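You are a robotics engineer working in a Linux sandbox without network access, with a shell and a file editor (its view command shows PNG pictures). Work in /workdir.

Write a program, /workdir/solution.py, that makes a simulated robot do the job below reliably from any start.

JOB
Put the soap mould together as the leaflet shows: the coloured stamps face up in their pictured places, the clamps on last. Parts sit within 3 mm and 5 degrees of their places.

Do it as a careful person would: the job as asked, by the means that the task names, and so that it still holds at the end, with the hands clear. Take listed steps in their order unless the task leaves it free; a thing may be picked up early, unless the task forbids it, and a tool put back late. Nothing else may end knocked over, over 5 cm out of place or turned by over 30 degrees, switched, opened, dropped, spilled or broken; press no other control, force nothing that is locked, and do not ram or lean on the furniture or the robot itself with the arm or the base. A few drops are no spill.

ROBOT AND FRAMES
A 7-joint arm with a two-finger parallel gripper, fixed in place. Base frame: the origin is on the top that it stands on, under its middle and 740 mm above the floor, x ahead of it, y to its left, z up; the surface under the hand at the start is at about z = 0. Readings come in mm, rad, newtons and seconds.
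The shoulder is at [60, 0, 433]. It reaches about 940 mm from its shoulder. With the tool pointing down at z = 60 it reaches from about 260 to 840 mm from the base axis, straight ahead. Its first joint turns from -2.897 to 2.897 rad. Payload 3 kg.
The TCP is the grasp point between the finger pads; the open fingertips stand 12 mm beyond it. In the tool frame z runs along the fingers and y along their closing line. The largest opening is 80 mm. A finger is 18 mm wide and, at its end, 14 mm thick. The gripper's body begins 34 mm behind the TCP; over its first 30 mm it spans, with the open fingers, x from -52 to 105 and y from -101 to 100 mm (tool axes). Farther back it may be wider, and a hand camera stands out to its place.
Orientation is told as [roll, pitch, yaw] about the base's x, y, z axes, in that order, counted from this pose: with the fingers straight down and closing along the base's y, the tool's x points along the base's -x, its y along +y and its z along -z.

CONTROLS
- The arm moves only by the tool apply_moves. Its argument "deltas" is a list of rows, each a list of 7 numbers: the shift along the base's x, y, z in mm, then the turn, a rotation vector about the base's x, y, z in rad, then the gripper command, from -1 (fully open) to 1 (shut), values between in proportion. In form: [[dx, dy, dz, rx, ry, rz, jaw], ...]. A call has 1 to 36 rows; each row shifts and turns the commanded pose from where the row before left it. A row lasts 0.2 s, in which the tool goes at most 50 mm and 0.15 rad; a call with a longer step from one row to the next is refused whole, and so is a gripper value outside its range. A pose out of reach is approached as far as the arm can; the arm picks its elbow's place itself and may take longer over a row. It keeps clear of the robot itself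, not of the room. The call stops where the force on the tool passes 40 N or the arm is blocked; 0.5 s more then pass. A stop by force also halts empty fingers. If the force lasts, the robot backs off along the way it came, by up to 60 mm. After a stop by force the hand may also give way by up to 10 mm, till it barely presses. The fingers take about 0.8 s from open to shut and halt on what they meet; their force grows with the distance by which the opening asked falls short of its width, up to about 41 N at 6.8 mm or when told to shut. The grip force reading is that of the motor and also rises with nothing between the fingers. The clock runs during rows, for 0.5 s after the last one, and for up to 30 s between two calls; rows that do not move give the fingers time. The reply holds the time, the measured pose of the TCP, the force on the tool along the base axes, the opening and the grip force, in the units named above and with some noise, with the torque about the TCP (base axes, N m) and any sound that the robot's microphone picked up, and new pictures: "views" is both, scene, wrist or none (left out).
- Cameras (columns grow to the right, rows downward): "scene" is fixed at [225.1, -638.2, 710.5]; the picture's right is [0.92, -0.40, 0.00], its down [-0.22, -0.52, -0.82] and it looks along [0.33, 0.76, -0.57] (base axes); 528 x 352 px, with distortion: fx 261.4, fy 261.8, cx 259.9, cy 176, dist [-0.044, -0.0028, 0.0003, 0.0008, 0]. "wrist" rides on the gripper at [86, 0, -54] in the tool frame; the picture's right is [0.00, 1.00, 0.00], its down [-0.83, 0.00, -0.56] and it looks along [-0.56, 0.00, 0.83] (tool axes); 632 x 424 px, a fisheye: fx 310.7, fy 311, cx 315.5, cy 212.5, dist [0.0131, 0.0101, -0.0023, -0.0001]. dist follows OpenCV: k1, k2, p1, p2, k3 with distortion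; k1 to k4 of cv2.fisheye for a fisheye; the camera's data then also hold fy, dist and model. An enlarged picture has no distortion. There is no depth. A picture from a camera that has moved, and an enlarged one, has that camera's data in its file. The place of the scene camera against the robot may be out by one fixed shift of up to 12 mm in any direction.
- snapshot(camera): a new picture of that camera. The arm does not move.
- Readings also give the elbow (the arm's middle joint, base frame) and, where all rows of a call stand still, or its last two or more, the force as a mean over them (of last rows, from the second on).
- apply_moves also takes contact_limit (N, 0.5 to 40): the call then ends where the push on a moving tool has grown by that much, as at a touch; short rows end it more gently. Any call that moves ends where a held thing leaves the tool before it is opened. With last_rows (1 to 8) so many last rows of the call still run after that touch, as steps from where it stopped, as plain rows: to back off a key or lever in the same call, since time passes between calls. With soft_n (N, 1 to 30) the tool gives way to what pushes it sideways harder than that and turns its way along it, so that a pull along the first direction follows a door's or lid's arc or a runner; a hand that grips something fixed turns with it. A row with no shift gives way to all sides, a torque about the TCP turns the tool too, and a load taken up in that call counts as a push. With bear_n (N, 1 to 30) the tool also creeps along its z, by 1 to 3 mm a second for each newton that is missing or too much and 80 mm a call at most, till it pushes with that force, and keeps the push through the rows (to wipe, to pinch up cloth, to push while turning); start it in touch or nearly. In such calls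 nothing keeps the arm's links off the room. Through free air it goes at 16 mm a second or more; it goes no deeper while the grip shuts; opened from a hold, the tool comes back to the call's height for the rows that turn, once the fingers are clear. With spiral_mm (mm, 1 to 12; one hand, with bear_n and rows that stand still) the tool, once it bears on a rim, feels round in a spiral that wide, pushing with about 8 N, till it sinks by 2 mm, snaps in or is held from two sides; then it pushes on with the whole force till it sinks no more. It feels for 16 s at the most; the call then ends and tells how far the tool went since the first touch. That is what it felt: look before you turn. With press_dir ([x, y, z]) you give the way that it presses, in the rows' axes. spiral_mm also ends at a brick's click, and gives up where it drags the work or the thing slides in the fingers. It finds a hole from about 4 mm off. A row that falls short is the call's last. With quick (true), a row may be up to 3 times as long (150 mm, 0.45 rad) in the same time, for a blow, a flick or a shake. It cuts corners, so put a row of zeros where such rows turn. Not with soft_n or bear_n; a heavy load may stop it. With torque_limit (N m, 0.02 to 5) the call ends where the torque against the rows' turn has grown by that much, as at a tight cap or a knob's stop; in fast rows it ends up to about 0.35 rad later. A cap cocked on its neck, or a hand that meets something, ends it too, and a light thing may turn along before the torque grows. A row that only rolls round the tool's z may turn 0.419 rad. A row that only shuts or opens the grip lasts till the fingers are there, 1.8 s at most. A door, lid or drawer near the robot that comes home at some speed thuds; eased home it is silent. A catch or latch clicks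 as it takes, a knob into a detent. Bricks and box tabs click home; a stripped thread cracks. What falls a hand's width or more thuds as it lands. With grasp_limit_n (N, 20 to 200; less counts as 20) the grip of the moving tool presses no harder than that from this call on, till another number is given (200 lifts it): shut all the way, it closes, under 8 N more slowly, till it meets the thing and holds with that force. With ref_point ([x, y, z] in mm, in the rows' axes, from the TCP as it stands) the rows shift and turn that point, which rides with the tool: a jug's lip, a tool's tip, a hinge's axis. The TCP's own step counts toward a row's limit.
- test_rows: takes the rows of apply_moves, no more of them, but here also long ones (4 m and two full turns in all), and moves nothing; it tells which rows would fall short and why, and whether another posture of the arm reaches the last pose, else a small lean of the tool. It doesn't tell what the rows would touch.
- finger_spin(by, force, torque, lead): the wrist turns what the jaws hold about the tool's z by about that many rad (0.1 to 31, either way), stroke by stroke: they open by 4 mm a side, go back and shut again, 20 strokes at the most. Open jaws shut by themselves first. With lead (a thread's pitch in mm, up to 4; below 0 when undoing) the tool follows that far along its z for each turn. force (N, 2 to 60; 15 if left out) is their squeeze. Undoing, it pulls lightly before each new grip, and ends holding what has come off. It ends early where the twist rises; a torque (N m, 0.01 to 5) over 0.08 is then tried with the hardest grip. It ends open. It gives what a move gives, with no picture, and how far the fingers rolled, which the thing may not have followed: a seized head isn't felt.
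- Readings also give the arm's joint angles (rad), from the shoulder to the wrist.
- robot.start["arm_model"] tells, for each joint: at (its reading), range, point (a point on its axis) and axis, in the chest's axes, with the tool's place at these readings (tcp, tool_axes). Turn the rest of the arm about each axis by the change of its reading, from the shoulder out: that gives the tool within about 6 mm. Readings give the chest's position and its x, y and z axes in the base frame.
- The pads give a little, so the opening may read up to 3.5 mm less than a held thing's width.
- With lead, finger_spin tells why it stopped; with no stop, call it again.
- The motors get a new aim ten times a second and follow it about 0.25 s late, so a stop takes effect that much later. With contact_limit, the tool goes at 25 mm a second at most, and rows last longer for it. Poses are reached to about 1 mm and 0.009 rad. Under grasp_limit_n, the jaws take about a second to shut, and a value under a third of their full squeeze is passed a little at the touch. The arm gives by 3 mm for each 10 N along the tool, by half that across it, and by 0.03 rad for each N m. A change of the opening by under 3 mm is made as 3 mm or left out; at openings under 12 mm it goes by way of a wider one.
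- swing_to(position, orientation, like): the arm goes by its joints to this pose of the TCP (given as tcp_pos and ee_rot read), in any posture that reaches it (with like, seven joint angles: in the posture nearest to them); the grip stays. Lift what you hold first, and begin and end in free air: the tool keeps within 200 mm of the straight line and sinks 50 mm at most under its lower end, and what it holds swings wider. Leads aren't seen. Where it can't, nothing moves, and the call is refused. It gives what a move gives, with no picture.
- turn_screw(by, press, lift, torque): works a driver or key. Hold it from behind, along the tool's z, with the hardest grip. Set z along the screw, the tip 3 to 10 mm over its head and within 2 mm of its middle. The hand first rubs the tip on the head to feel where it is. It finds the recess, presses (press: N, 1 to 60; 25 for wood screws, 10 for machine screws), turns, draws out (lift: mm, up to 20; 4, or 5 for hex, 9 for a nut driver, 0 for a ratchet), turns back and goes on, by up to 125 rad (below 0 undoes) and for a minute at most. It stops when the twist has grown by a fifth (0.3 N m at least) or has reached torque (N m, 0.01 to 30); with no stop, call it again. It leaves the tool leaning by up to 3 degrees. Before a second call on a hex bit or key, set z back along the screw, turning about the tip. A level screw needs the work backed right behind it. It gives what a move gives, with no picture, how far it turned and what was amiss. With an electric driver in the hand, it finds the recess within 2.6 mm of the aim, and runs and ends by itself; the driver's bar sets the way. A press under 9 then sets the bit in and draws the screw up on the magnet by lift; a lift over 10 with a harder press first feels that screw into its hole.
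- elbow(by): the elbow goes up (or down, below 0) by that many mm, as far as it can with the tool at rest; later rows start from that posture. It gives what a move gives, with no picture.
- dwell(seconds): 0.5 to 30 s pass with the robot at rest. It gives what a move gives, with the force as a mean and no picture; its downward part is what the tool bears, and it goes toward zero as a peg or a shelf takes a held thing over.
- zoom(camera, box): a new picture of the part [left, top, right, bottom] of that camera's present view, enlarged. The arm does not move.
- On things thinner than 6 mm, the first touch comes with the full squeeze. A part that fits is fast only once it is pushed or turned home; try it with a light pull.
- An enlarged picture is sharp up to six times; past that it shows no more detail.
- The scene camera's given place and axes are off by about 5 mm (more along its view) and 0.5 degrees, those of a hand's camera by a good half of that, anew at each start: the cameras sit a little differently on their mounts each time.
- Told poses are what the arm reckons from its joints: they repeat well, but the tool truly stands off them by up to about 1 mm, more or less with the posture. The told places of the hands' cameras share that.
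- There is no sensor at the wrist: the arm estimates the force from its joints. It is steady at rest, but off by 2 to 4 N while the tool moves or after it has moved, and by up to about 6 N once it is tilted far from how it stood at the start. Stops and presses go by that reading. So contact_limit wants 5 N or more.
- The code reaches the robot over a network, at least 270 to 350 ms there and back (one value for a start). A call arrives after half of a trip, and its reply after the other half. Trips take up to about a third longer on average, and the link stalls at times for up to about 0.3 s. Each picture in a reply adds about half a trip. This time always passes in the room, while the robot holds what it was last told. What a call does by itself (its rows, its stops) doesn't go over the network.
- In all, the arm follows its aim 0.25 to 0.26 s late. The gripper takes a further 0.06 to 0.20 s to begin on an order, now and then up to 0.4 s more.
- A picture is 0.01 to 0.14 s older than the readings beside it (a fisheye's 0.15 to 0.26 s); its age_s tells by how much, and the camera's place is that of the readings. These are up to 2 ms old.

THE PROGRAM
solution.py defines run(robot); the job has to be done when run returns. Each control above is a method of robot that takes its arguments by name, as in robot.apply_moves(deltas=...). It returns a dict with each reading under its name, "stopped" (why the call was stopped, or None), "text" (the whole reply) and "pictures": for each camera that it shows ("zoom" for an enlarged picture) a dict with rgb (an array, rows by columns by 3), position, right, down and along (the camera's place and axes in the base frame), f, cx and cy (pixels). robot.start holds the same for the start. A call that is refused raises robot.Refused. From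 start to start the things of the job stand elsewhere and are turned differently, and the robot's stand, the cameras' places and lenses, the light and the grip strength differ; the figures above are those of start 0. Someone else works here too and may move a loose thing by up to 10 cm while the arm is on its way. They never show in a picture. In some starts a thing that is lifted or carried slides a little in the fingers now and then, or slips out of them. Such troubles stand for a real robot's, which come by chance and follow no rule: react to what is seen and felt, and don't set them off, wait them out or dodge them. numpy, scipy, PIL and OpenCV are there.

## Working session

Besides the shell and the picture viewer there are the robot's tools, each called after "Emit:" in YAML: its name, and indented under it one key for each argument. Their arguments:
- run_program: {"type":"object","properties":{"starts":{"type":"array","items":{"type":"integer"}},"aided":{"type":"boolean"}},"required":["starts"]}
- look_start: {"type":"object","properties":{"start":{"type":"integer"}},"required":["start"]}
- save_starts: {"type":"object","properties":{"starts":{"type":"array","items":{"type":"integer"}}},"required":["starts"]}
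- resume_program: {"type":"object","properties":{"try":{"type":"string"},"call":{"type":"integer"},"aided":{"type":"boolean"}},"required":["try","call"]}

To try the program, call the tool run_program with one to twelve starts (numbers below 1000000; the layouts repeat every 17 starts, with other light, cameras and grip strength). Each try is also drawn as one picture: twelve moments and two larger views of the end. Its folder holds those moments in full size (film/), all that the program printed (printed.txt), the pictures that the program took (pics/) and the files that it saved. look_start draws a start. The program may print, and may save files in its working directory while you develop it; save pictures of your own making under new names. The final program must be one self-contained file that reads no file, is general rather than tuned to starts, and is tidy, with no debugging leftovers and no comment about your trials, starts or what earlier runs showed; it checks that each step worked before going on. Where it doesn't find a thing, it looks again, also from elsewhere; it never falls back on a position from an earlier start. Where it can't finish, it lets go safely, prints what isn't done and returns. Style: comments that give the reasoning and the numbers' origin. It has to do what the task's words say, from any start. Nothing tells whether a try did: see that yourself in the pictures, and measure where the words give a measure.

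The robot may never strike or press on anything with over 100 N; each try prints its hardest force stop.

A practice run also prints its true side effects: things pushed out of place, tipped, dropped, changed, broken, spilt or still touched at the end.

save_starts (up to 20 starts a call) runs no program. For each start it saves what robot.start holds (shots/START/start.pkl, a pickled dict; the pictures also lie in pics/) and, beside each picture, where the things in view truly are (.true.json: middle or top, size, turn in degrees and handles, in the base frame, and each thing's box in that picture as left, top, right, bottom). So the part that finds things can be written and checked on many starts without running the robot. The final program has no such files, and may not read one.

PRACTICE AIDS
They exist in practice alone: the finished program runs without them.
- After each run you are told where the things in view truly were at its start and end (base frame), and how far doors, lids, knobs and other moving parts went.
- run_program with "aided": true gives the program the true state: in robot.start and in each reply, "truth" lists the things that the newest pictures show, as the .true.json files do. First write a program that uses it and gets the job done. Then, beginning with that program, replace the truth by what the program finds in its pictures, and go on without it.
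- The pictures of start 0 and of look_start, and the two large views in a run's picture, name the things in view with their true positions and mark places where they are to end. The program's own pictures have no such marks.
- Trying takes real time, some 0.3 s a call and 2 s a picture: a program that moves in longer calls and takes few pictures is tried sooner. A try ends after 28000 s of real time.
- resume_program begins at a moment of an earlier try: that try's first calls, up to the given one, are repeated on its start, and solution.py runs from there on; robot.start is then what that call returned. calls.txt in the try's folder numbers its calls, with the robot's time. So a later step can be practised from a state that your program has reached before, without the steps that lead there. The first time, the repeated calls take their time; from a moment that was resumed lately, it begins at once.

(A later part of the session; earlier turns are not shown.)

View /workdir/tmp/end2_a.png

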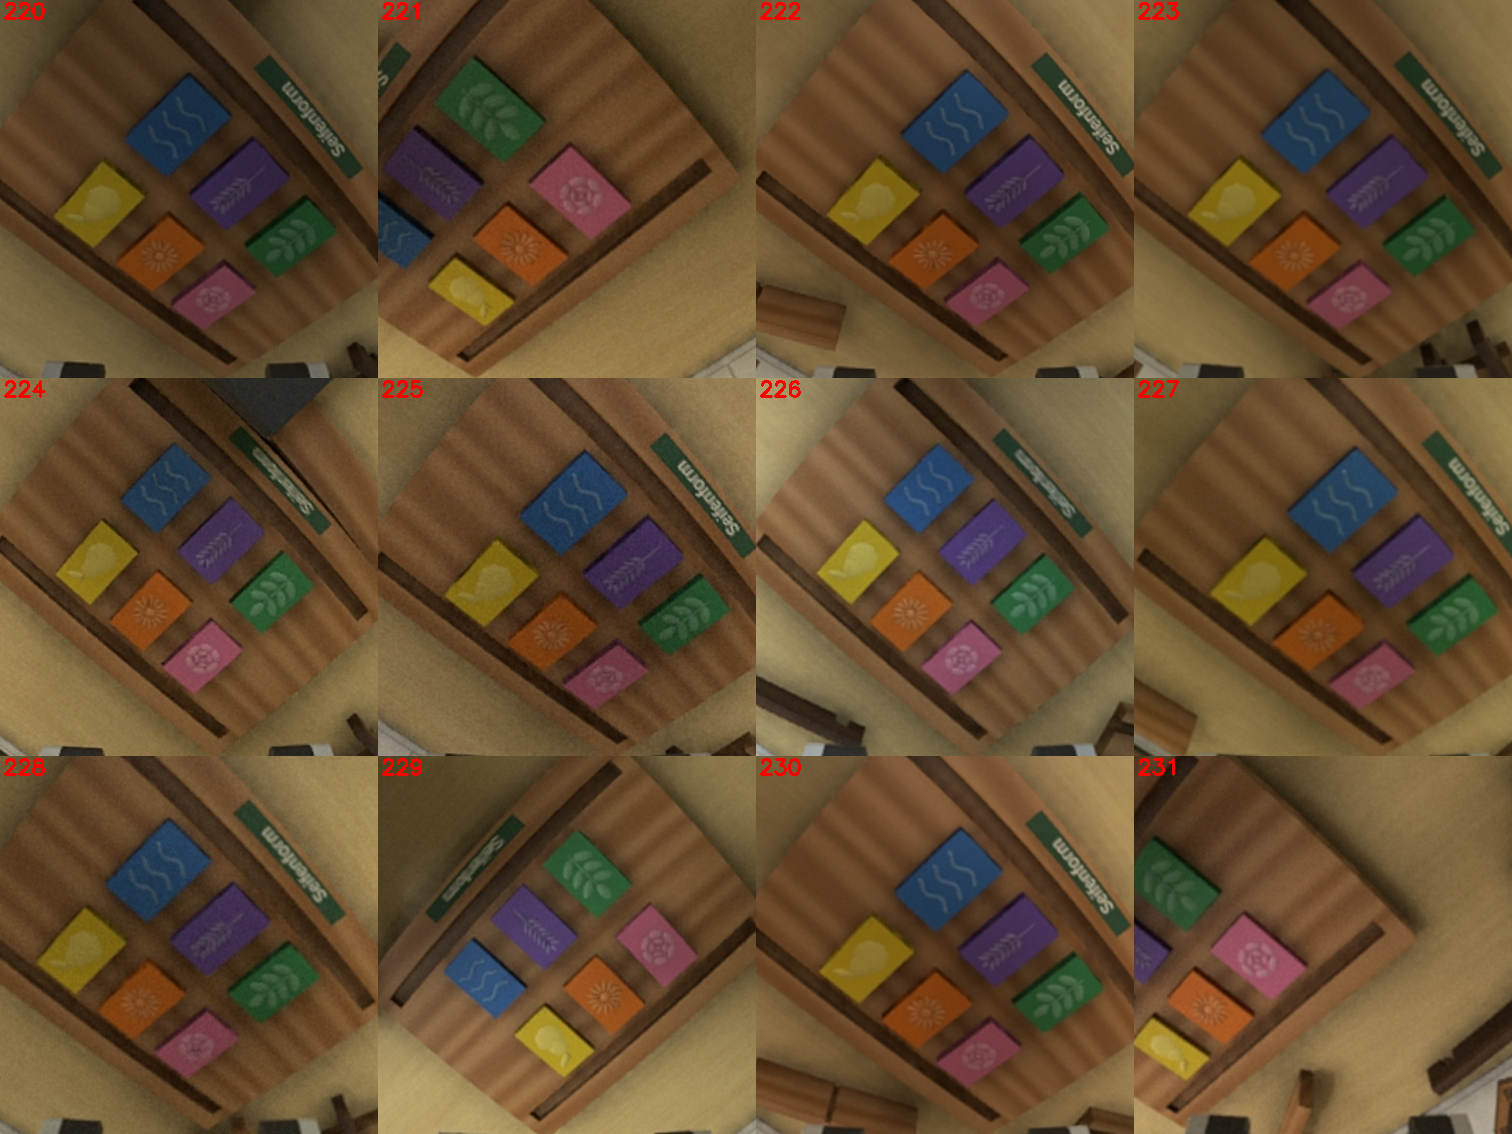

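View /workdir/tmp/end2_b.png

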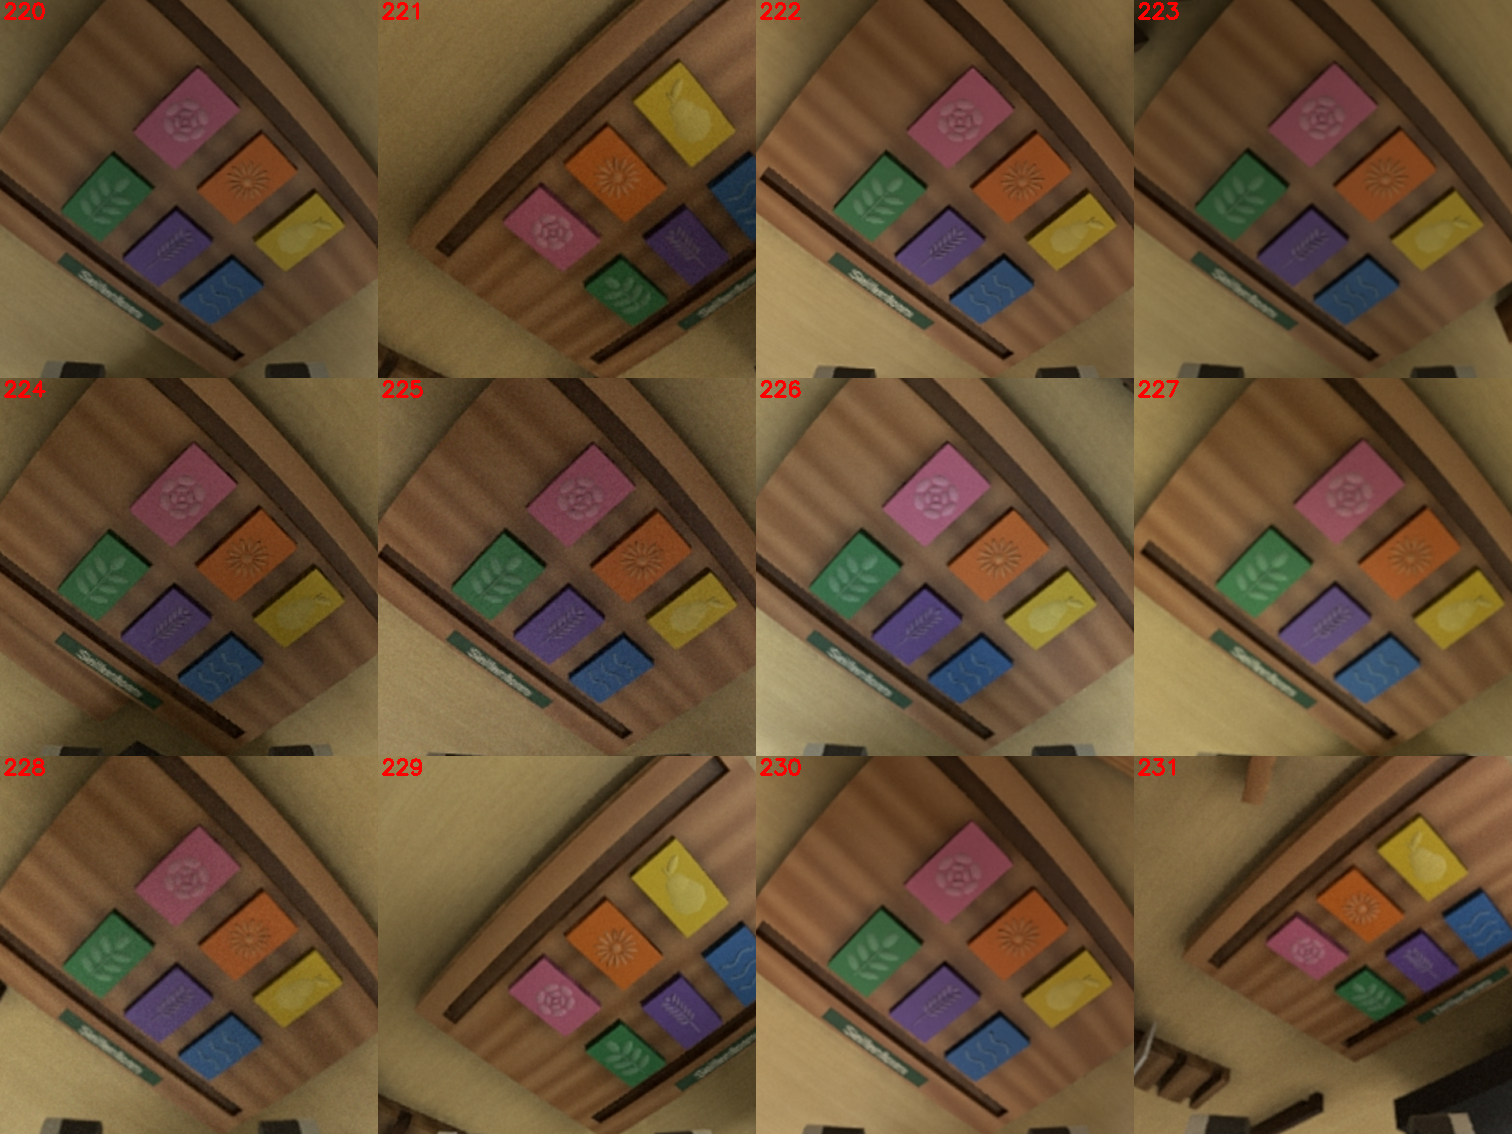

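```bash
cd /workdir && cat src/40_plan.py
```

```text
# ---------------------------------------------------------------- planning grips and ways

TRAVEL_Z = 175.0               # a held part then passes well over the mould and the rests, which are under 80 mm high
FREE_AIR = 25.0                # mm all round the hand where a swing begins or ends
ROOM_TO_TAKE, ROOM_TO_LEAVE = 9.0, 2.5      # mm between each open finger and the part; seated stamps stand 20 mm apart
# Where it is cramped, the hand makes do with less: (what that costs, mm round the hand, mm beside the part).
CLEARANCES = ((0, 5, ROOM_TO_TAKE), (1.5, 3, 6), (4, 1, 4))
EFFORT = 40                    # so many grips without a way out are tried before the hand makes do with less room
BLADE_GAP, BLADE_HEIGHT = 8.0, 3.0          # mm that a blade keeps from a thing while it slides in, and from the table


def hand_boxes(opening):
    return finger_boxes(opening) + HAND_BODY + CAMERA_BOX


def lowest(boxes):
    return (boxes.centre[:, 2] - (abs(boxes.axes[:, 2]) * boxes.half).sum(1)).min()


def highest(boxes):
    return (boxes.centre[:, 2] + (abs(boxes.axes[:, 2]) * boxes.half).sum(1)).max(initial=0)


class Grip:
    """The tool's pose in a part's frame, the width between the pads, how deep they reach, and how awkward it is."""

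    def __init__(self, tool, width, bite, cost=0.0):
        self.tool, self.width, self.bite, self.cost = tool, width, bite, cost


@functools.lru_cache(None)
def grips_for(kind):
    """All grips, with their tool poses and costs.  The fingers come over any face, leaning about their closing line."""
    size, grips, axes = SHAPES[kind].size, [], np.eye(3)
    for close, over in itertools.permutations(range(3), 2):
        if size[close] > FULL_OPENING - 2 * ROOM_TO_TAKE:
            continue
        along = 3 - close - over
        most = max(size[along] / 2 - 8, 0)
        offsets = [s * d for d in (0, 10, 20, 35, 55, 75, 100) if d <= most for s in ((1, -1) if d else (1,))]
        bites = [d for d in (3.2, 5, 6, 10, 14, 20) if d < size[over] and (d > 4 or size[over] < 5)]
        for face, side, lean, offset, bite in itertools.product(
                (1, -1), (1, -1), np.arange(-40, 41, 10) * DEG, offsets, bites):
            z, y = -face * axes[over], side * axes[close]
            x = np.cross(y, z)
            reach = 12 * math.cos(lean) + 9 * abs(math.sin(lean))        # from the TCP to the pad's deepest corner
            tool = pose(offset * axes[along] - (size[over] / 2 - bite + reach) * z - 6 * math.sin(lean) * x,
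                        np.c_[x, y, z] @ turn(1, lean))
            # Its weight twists a part out of a grip that is off its middle, shallow or on a pad's corner.
            cost = (abs(offset) / (8 + .2 * most)) ** 1.3 + 12 / bite + (lean / (25 * DEG)) ** 2 + size[close] / 30
            # Only the near end shows how far along itself a plain plank sits in the fingers.
            if kind not in ('stamp', 'side') and abs(apply(tool, CAMERA_BOX.centre[0])[0]) < size[0] / 2 + 17:
                cost += 3
            grips.append(Grip(tool, size[close], bite, cost))
    return grips, np.array([grip.tool for grip in grips]), np.array([grip.cost for grip in grips])


class Way:
    """Tool poses from a working pose out into free air, and the arm's posture at the last."""

    def __init__(self, poses, joints):
        self.poses, self.joints = poses, joints


class Target:
    """Where a part is to go: into a place, turned as one of its seats, or (without a place) on to the table.

    A plank that serves as a blade goes on from there by the level shifts of a stroke.
    """

    def __init__(self, seat, place=None, stroke=(), cost=0.0):
        self.seat, self.place, self.stroke, self.cost = seat, place, stroke, cost
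        self.depth, self.drop = (place.rims[0], max(place.drop, 0)) if place else (0, 0)

    @property
    def pose(self):
        return self.place.holder.pose @ self.seat if self.place else self.seat


def targets_in(place):
    return [Target(seat, place) for seat in place.seats]


class Plan:
    def __init__(self, part, grip, opening, target, fetch, cost):
        self.part, self.grip, self.opening, self.target, self.fetch, self.cost = part, grip, opening, target, fetch, cost


class Planner:
    def __init__(self, model, room, mount):
        self.model, self.room, self.mount = model, room, mount      # mount: the camera in the tool's frame

    def obstacles(self, *left_out):
        return boxes_of(self.room.without(*left_out)) + ROBOT + self.room.walls

    def obstacles_aloft(self, held=None):
        """An empty hand may be looking for something; it keeps off where that last stood, and 10 mm more in case it leans."""
        latest = {} if held else {thing.name: thing for thing in self.room.lost()}
        return self.obstacles(held) + boxes_of(thing for thing in latest.values() if lowest(thing.hull) < 10).grown(10)

    def arm_is_clear(self, joints):
        """Whether the forearm keeps off the walls and the leaflet, and where it leans low, off the mould and the rests."""
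        fixed = boxes_of(thing for thing in self.room.things if thing.kind not in RIMS or isinstance(thing.carrier, Thing))
        return self.model.forearm(joints).gap(fixed + self.room.walls, 11) > 10

    def can_swing_to(self, joints, lean):
        """The robot swings only to postures whose elbow leans little, and not as far round as its pole, 2.5 rad to the left."""
        return joints is not None and abs(joints[2]) < lean and joints[0] < 2.05 and self.arm_is_clear(joints)

    @staticmethod
    def fits(hand, tool, obstacles, margin):
        placed = hand.at(tool)
        return lowest(placed) > .6 and placed.gap(obstacles, margin + 1) > margin

    def way_out(self, tool, hand, load, rise, obstacles, margin):
        """Rises by at least `rise`, then goes on into free air at the travel height: upright if it can, else aslant."""
        joints = self.model.solve(tool)
        if joints is None or not self.arm_is_clear(joints):
            return None
        body, bearing = hand + load, polar(tool[:3, 3])[1]
        # The load has to get over the other things, and the empty hand over the load as it stands.
        climb = np.array([0, 0, max(TRAVEL_Z - tool[2, 3], 125 - lowest(body.at(tool)), rise + 20,
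                                    highest(load.at(tool)) + FREE_AIR - lowest(hand.at(tool)))])
        asides = [turn(2, bearing + angle * DEG) @ [length, 0, 0] for length in (70, 140) for angle in (0, 180, -50, 50, -100, 100)]
        for first, aside, level in ([(rise + 20, aside, 0) for aside in [np.zeros(3)] + asides[:2]]
                                    + [(rise, aside, level) for level in (0, .6) for aside in asides]):
            up = np.array([0, 0, min(first, climb[2] - 10)])
            poses = [tool] + [shifted(tool, offset) for offset in [up] + [up + level * aside] * (level > 0) + [climb + aside]]
            if body.at(poses[-1]).gap(obstacles, FREE_AIR + 1) < FREE_AIR:
                continue
            steps = [p for a, b in zip(poses, poses[1:]) for p in between(a, b, 20)]
            if not all(self.fits(hand, p, obstacles, margin) for p in steps):
                continue
            if not all(load.at(p).gap(obstacles, 1) > .5 for p in steps if p[2, 3] - tool[2, 3] >= rise):
                continue
            # The empty hand goes this way too, and must not go sideways while its fingers are round a tall load.
            slant = [p for a, b in zip(poses[1:], poses[2:]) for p in between(a, b, 6) if aside.any()]
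            if not all(hand.at(p).gap(load.at(tool), 4) > 3 for p in slant):
                continue
            posture = joints
            for step in steps[1::2] + poses[-1:]:
                posture = None if posture is None else self.model.solve(step, posture)
            plain = None if posture is None else self.model.solve(poses[-1])
            if self.can_swing_to(plain, .4):
                return Way(poses, plain)
        return None

    def bring(self, part, grip, target, obstacles, slack=None):
        """The way out from the target, along which the part is brought.

        A plan keeps room for a grip that comes out otherwise.  A grip that is had needs none, but may let go higher by a slack.
        """
        hand, high = hand_boxes(grip.width + 2 * ROOM_TO_LEAVE), target.drop + (slack or 0)
        tool = shifted(target.pose @ grip.tool, [0, 0, high])
        margin = .5 if target.place or slack is not None else 4 if target.stroke else 10
        stops = [shifted(tool, shift) for shift in target.stroke]
        steps = [step for a, b in zip([tool] + stops, stops) for step in between(a, b, 25)]
        if (not all(self.fits(hand, step, obstacles, margin) for step in stops + [tool] + steps)
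                or any(self.model.solve(stop) is None for stop in stops)):
            return None
        return self.way_out(tool, hand, part.shape.boxes.at(inverse(grip.tool)),
                            max(target.depth + 8 - high, grip.bite + 5), obstacles, margin)

    def plan(self, part, targets, refused=(), closing=None):
        """The handiest grip that takes the part from where it is to one of the targets, or None.

        If the fingers are round the part already, `closing` gives their closing line in its frame.
        """
        grips, tools, costs = grips_for(part.kind)
        obstacles, rise, ranked = self.obstacles(part), self.rise_for(part), []
        for n, target in enumerate(targets):
            ends = [frame @ tools for frame in (part.pose, target.pose)]
            # The tool points down more than sideways, and its fingers close about level.
            good = np.all([(end[:, 2, 2] < -.3) & (abs(end[:, 2, 1]) < .5) for end in ends], 0)
            good &= closing is None or tools[:, :3, 1] @ closing > .9
            if target.place and on_end(target.pose):        # the camera has to look down past a part on end to see its slot
                good &= (ends[1] @ self.mount)[:, 2, 2] < -.7
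            total = costs + target.cost + sum(self._strain(end) for end in ends)
            for grip in refused:        # grips like one that has failed come last
                total += 4 * (abs(tools - grip.tool) < [.2, .2, .2, 12]).all((1, 2))
            ranked += [(total[k], k, n) for k in np.flatnonzero(good)]
        ranked.sort()
        hopeless = set()
        for loss, margin, beside in CLEARANCES:
            fetches, tried = {}, 0
            for cost, k, n in ranked:
                grip, target = grips[k], targets[n]
                if (k, n) in hopeless or fetches.get(k, True) is None:
                    continue
                hand, tool = hand_boxes(grip.width + 2 * beside), part.pose @ grip.tool
                if (not self.fits(hand, tool, obstacles, margin) or self.model.solve(tool) is None
                        or part.shape.hull.at(inverse(grip.tool)).gap(HAND_BODY + CAMERA_BOX, 6) < 5):
                    fetches[k] = None
                elif not self.bring(part, grip, target, obstacles):
                    hopeless.add((k, n))
                else:
                    fetches[k] = self.way_out(tool, hand, part.shape.boxes.at(inverse(grip.tool)),
                                              max(rise, grip.bite + 5), obstacles, margin)
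                    if fetches[k]:
                        return Plan(part, grip, grip.width + 2 * beside, target, fetches[k], cost + loss)
                    tried += 1
                    if tried > EFFORT:
                        break
        return None

    def slides(self, thing, lengths, step):
        """The level shifts, of these lengths and `step` apart from the thing's own axes, by which it can slide without meeting anything."""
        obstacles = self.obstacles(thing)
        least = min(thing.hull.gap(obstacles, 9), 8) - .5
        for bearing in yaw_of(thing.pose) + np.arange(0, 360, step) * DEG:
            for length in range(5, max(lengths) + 1, 5):
                shift = turn(2, bearing) @ [length, 0, 0]
                moved = thing.hull.at(pose(shift))
                # It may brush along what it lies beside at up to 2 degrees.
                if moved.gap(obstacles, 9) < least - length / 30 or inside(self.room.outline, moved.centre[0]) < 60:
                    break
                if length in lengths:
                    yield shift

    def strokes(self, blade, thing, shifts):
        """Targets from which a plank on its edge can slide in behind the thing, and push it by one of the (cost, shift)."""
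        obstacles, hull, size, targets = self.obstacles(blade, thing), blade.shape.hull, blade.shape.size, []
        upright = turn(0, math.pi * (blade.pose[2, 2] < 0))
        for (cost, shift), side, share in itertools.product(shifts, (1, -1), (0, .4, .8, 1)):
            ahead = unit(shift)
            along = side * np.cross(ahead, [0, 0, 1])
            behind = (thing.shape.corners() @ thing.pose[:3, :3].T @ ahead).max() + size[1] / 2 + BLADE_GAP
            # The thing stays 20 mm from the blade's tip, so that it does not roll off round it.
            middle = thing.pose[:3, 3] - behind * ahead + share * (size[0] / 2 - 20) * along
            start = pose([*middle[:2], size[2] / 2 + BLADE_HEIGHT], turn(2, math.atan2(along[1], along[0])) @ upright)
            entries = (shifted(start, out * along) for out in range(0, 260, 10))
            entry = next((entry for entry in entries if hull.at(entry).gap(UNDER_PLATE) > 8), None)
            end = shifted(start, shift + BLADE_GAP * ahead)
            if entry is not None and all(hull.at(step).gap(obstacles, 6) > 5
                                         for step in [entry] + between(entry, start, 60) + between(start, end, 15)):
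                stroke = [stop[:3, 3] - entry[:3, 3] for stop in (start, end)]
                targets += [Target(entry @ pose(rotation=half), stroke=stroke, cost=cost + share) for half in HALF_TURNS[::3]]
        return targets

    def shove(self, thing, shifts):
        """The handiest way in for the shut fingers to push the thing by one of the (cost, shift), and their pose at the end; or None.

        The fingertips go just over the table, or else over what the thing leans on.
        """
        obstacles, hand, trials = self.obstacles(thing), hand_boxes(0), []
        for (cost, shift), twist, pitch, roll, tips in itertools.product(
                shifts, range(0, 360, 30), range(-30, 31, 15), (0, 15, -15), (1.5, max(1.5, highest(thing.hull) - 6))):
            tool = tool_pose(thing.pose[:3, 3], math.atan2(shift[1], shift[0]) + twist * DEG, pitch * DEG)
            tool = nudged(tool, [0, 0, 0, roll * DEG, 0, 0])
            tool[2, 3] += tips - lowest(hand.at(tool))
            # A finger's corner would turn the thing more than a face does.
            trials.append((cost + self._strain(tool[None])[0] + tips / 10 + (twist % 90 > 0), tool, shift))
        for _, tool, shift in sorted(trials, key=lambda trial: trial[0]):
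            ahead = unit(shift)
            starts = (shifted(tool, -back * ahead) for back in itertools.count(0, 3))
            start = next(start for start in starts if hand.at(start).gap(thing.hull) > BLADE_GAP)
            end = shifted(start, shift + BLADE_GAP * ahead)
            steps = [start] + between(start, end, 15)
            if (all(self.fits(hand, step, obstacles, 2) for step in steps) and self.model.solve(end) is not None
                    and any(hand.at(step).gap(thing.hull, 0) < -2 for step in steps)):
                way = self.way_out(start, hand, Boxes(), highest(thing.hull) + 5, obstacles + thing.hull, 2)
                if way:
                    return way, end
        return None

    def openness(self, thing, shift):
        """How much room the hand would have round the thing: it wants 70 mm from the robot's plate and 30 from the rest.

        Beyond 620 mm from the robot it can hardly lean any more.
        """
        moved = thing.hull.at(pose(shift))
        return (moved.gap(UNDER_PLATE, 70) + moved.gap(boxes_of(self.room.without(thing)), 30)
                - max(0, polar(moved.centre[0])[0] - 620) / 4)

    def free_spots(self, part, rotations, shun=SHOULDER, cost=0):
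        """Targets on the emptiest handy patch of the table, away from a point to shun, for the part turned in these ways."""
        obstacles = self.obstacles(part) + self.room.unseen + boxes_of(self.room.lost())
        # What stands on end needs room to fall, and most of all towards the table's edge.
        need = max(part.shape.size[0] * (1 + abs(rotations[0][2, 0])) / 2 + 30, 125)

        def worth(spot):
            gap = min(Boxes([*spot[:2], 40], np.eye(3), [1, 1, 60]).gap(obstacles, need),
                      2 * inside(self.room.outline, spot) - need, np.linalg.norm(spot[:2] - shun[:2]) - 200)
            return gap - abs(polar(spot)[0] - 480) / 20 - np.linalg.norm(spot[:2] - part.pose[:2, 3]) / 100

        spot = max((from_polar(radius, bearing * DEG, 0) for radius in range(330, 700, 45) for bearing in range(-110, 111, 5)),
                   key=worth)
        return [Target(pose(spot + [0, 0, abs(rotation[2]) @ part.shape.size / 2],
                            turn(2, polar(spot)[1] + quarter * math.pi / 2) @ rotation), cost=cost)
                for rotation in rotations for quarter in range(4)]

    def resting_places(self, part, rotations):
        """Targets where the part stays as it is put.

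        A divider on its edge does so only in a slot.  A plank on its end topples from 3 or 4 degrees, so it is safer in one.
        """
        size, up = part.shape.size, abs(rotations[0][2])
        thin, tall = size[1] < THIN and up[1] < .5, up @ size > 100
        seats = [(rest, pose((0, y, SLOT_FLOOR - 10 + up @ size / 2), half @ rotation))
                 for rest in self.room.things for y, thickness in SLOTS.get(rest.kind, ()) if thickness == size[1] and (thin or tall)
                 for rotation in rotations for half in HALF_TURNS[::3]]
        targets = [Target(seat, Place(rest, part.kind, [seat], rims=((SLOT_DEPTH,), .5))) for rest, seat in seats
                   if part.shape.hull.at(rest.pose @ seat).gap(self.obstacles(part, rest), 9) > 8]
        return targets + ([] if thin else self.free_spots(part, rotations, cost=tall * size[0] / 25))

    def vantage(self, points, height, twists, aside):
        """A reachable tool pose and posture from which the camera sees the points from about so far up and aside."""
        middle = points.mean(0)
        radius, bearing = polar(middle)
        obstacles, screens = self.obstacles_aloft(), boxes_of(self.room.all('leaflet')) + ROBOT
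        trials = []
        for (rank, twist), pitch, out, back, up in itertools.product(
                enumerate(twists), (25, 12, 38, 0, -15), (0, 60, -60, 120, -120, 200, -200), (0, 50, 100), (0, 60, 140)):
            tool = tool_pose((0, 0, 0), bearing + twist * DEG, pitch * DEG)
            eye = (from_polar(radius + out, bearing, middle[2] + height + up)
                   - turn(2, bearing + twist * DEG) @ [aside + back, 0, 0])
            tool[:3, 3] = eye - tool[:3, :3] @ self.mount[:3, 3]
            x, y, z = apply(inverse(tool @ self.mount), points).T
            # The picture reaches 39 degrees up; from 15 degrees down the fingers are in it.
            seen = (abs(np.arctan2(x, z)) < 50 * DEG) & (abs(np.arctan2(y, z) + 10 * DEG) < 26 * DEG)
            cost = math.hypot(out, aside + back, height + up) / 40 + 12 * (1 - seen.mean()) + .5 * rank + abs(pitch - 20) / 60
            trials.append((cost + self._strain(tool[None])[0] / 2, tool, eye))
        best = None
        for cost, tool, eye in sorted(trials, key=lambda trial: trial[0])[:400]:
            if best and cost > best[0]:
                break
            cost += 12 * screens.hide(eye, points).mean()
            body = hand_boxes(FULL_OPENING).at(tool)
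            if (not best or cost < best[0]) and lowest(body) > 125 and body.gap(obstacles, 31) > 30:
                joints = self.model.solve(tool)
                if self.can_swing_to(joints, .5):
                    best = cost, tool, joints
        return best and best[1:]

    def swing_is_clear(self, start, end, body, obstacles, floor, margin):
        """Follows the straight way between two postures."""
        for part in np.linspace(0, 1, 3 + int(abs(end - start).max() / .08))[1:-1]:
            joints = start + part * (end - start)
            placed = body.at(self.model.forward(joints)[0])
            if lowest(placed) < floor or placed.gap(obstacles, margin + 1) < margin or not self.arm_is_clear(joints):
                return False
        return True

    @staticmethod
    def _strain(tools):
        """What it costs the arm to hold the tool so.

        It likes its wrist 300 to 730 mm out, the last joint off its stops and the tool within 50 degrees of upright.
        """
        wrist = tools[:, :2, 3] - 250 * tools[:, :2, 2] - SHOULDER[:2]
        radius = np.linalg.norm(wrist, axis=1)
        twist = wrap(np.arctan2(-tools[:, 0, 1], tools[:, 1, 1]) - np.arctan2(wrist[:, 1], wrist[:, 0]) - 45 * DEG)
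        return (np.maximum(0, 300 - radius) / 25 + np.maximum(0, radius - 730) / 15
                + np.maximum(0, abs(twist) - 145 * DEG) / (10 * DEG)
                + 3 * (1 + tools[:, 2, 2]) + 30 * np.maximum(0, tools[:, 2, 2] + .64) ** 2)

    def rise_for(self, part):
        """How far the part must go straight up to be clear of what it stands in or beside."""
        near = [thing for thing in self.room.without(part) if thing.kind != 'leaflet' and part.hull.gap(thing.hull, 9) < 4]
        return max([0] + [highest(thing.hull) - lowest(part.hull) for thing in near]) + 6
```

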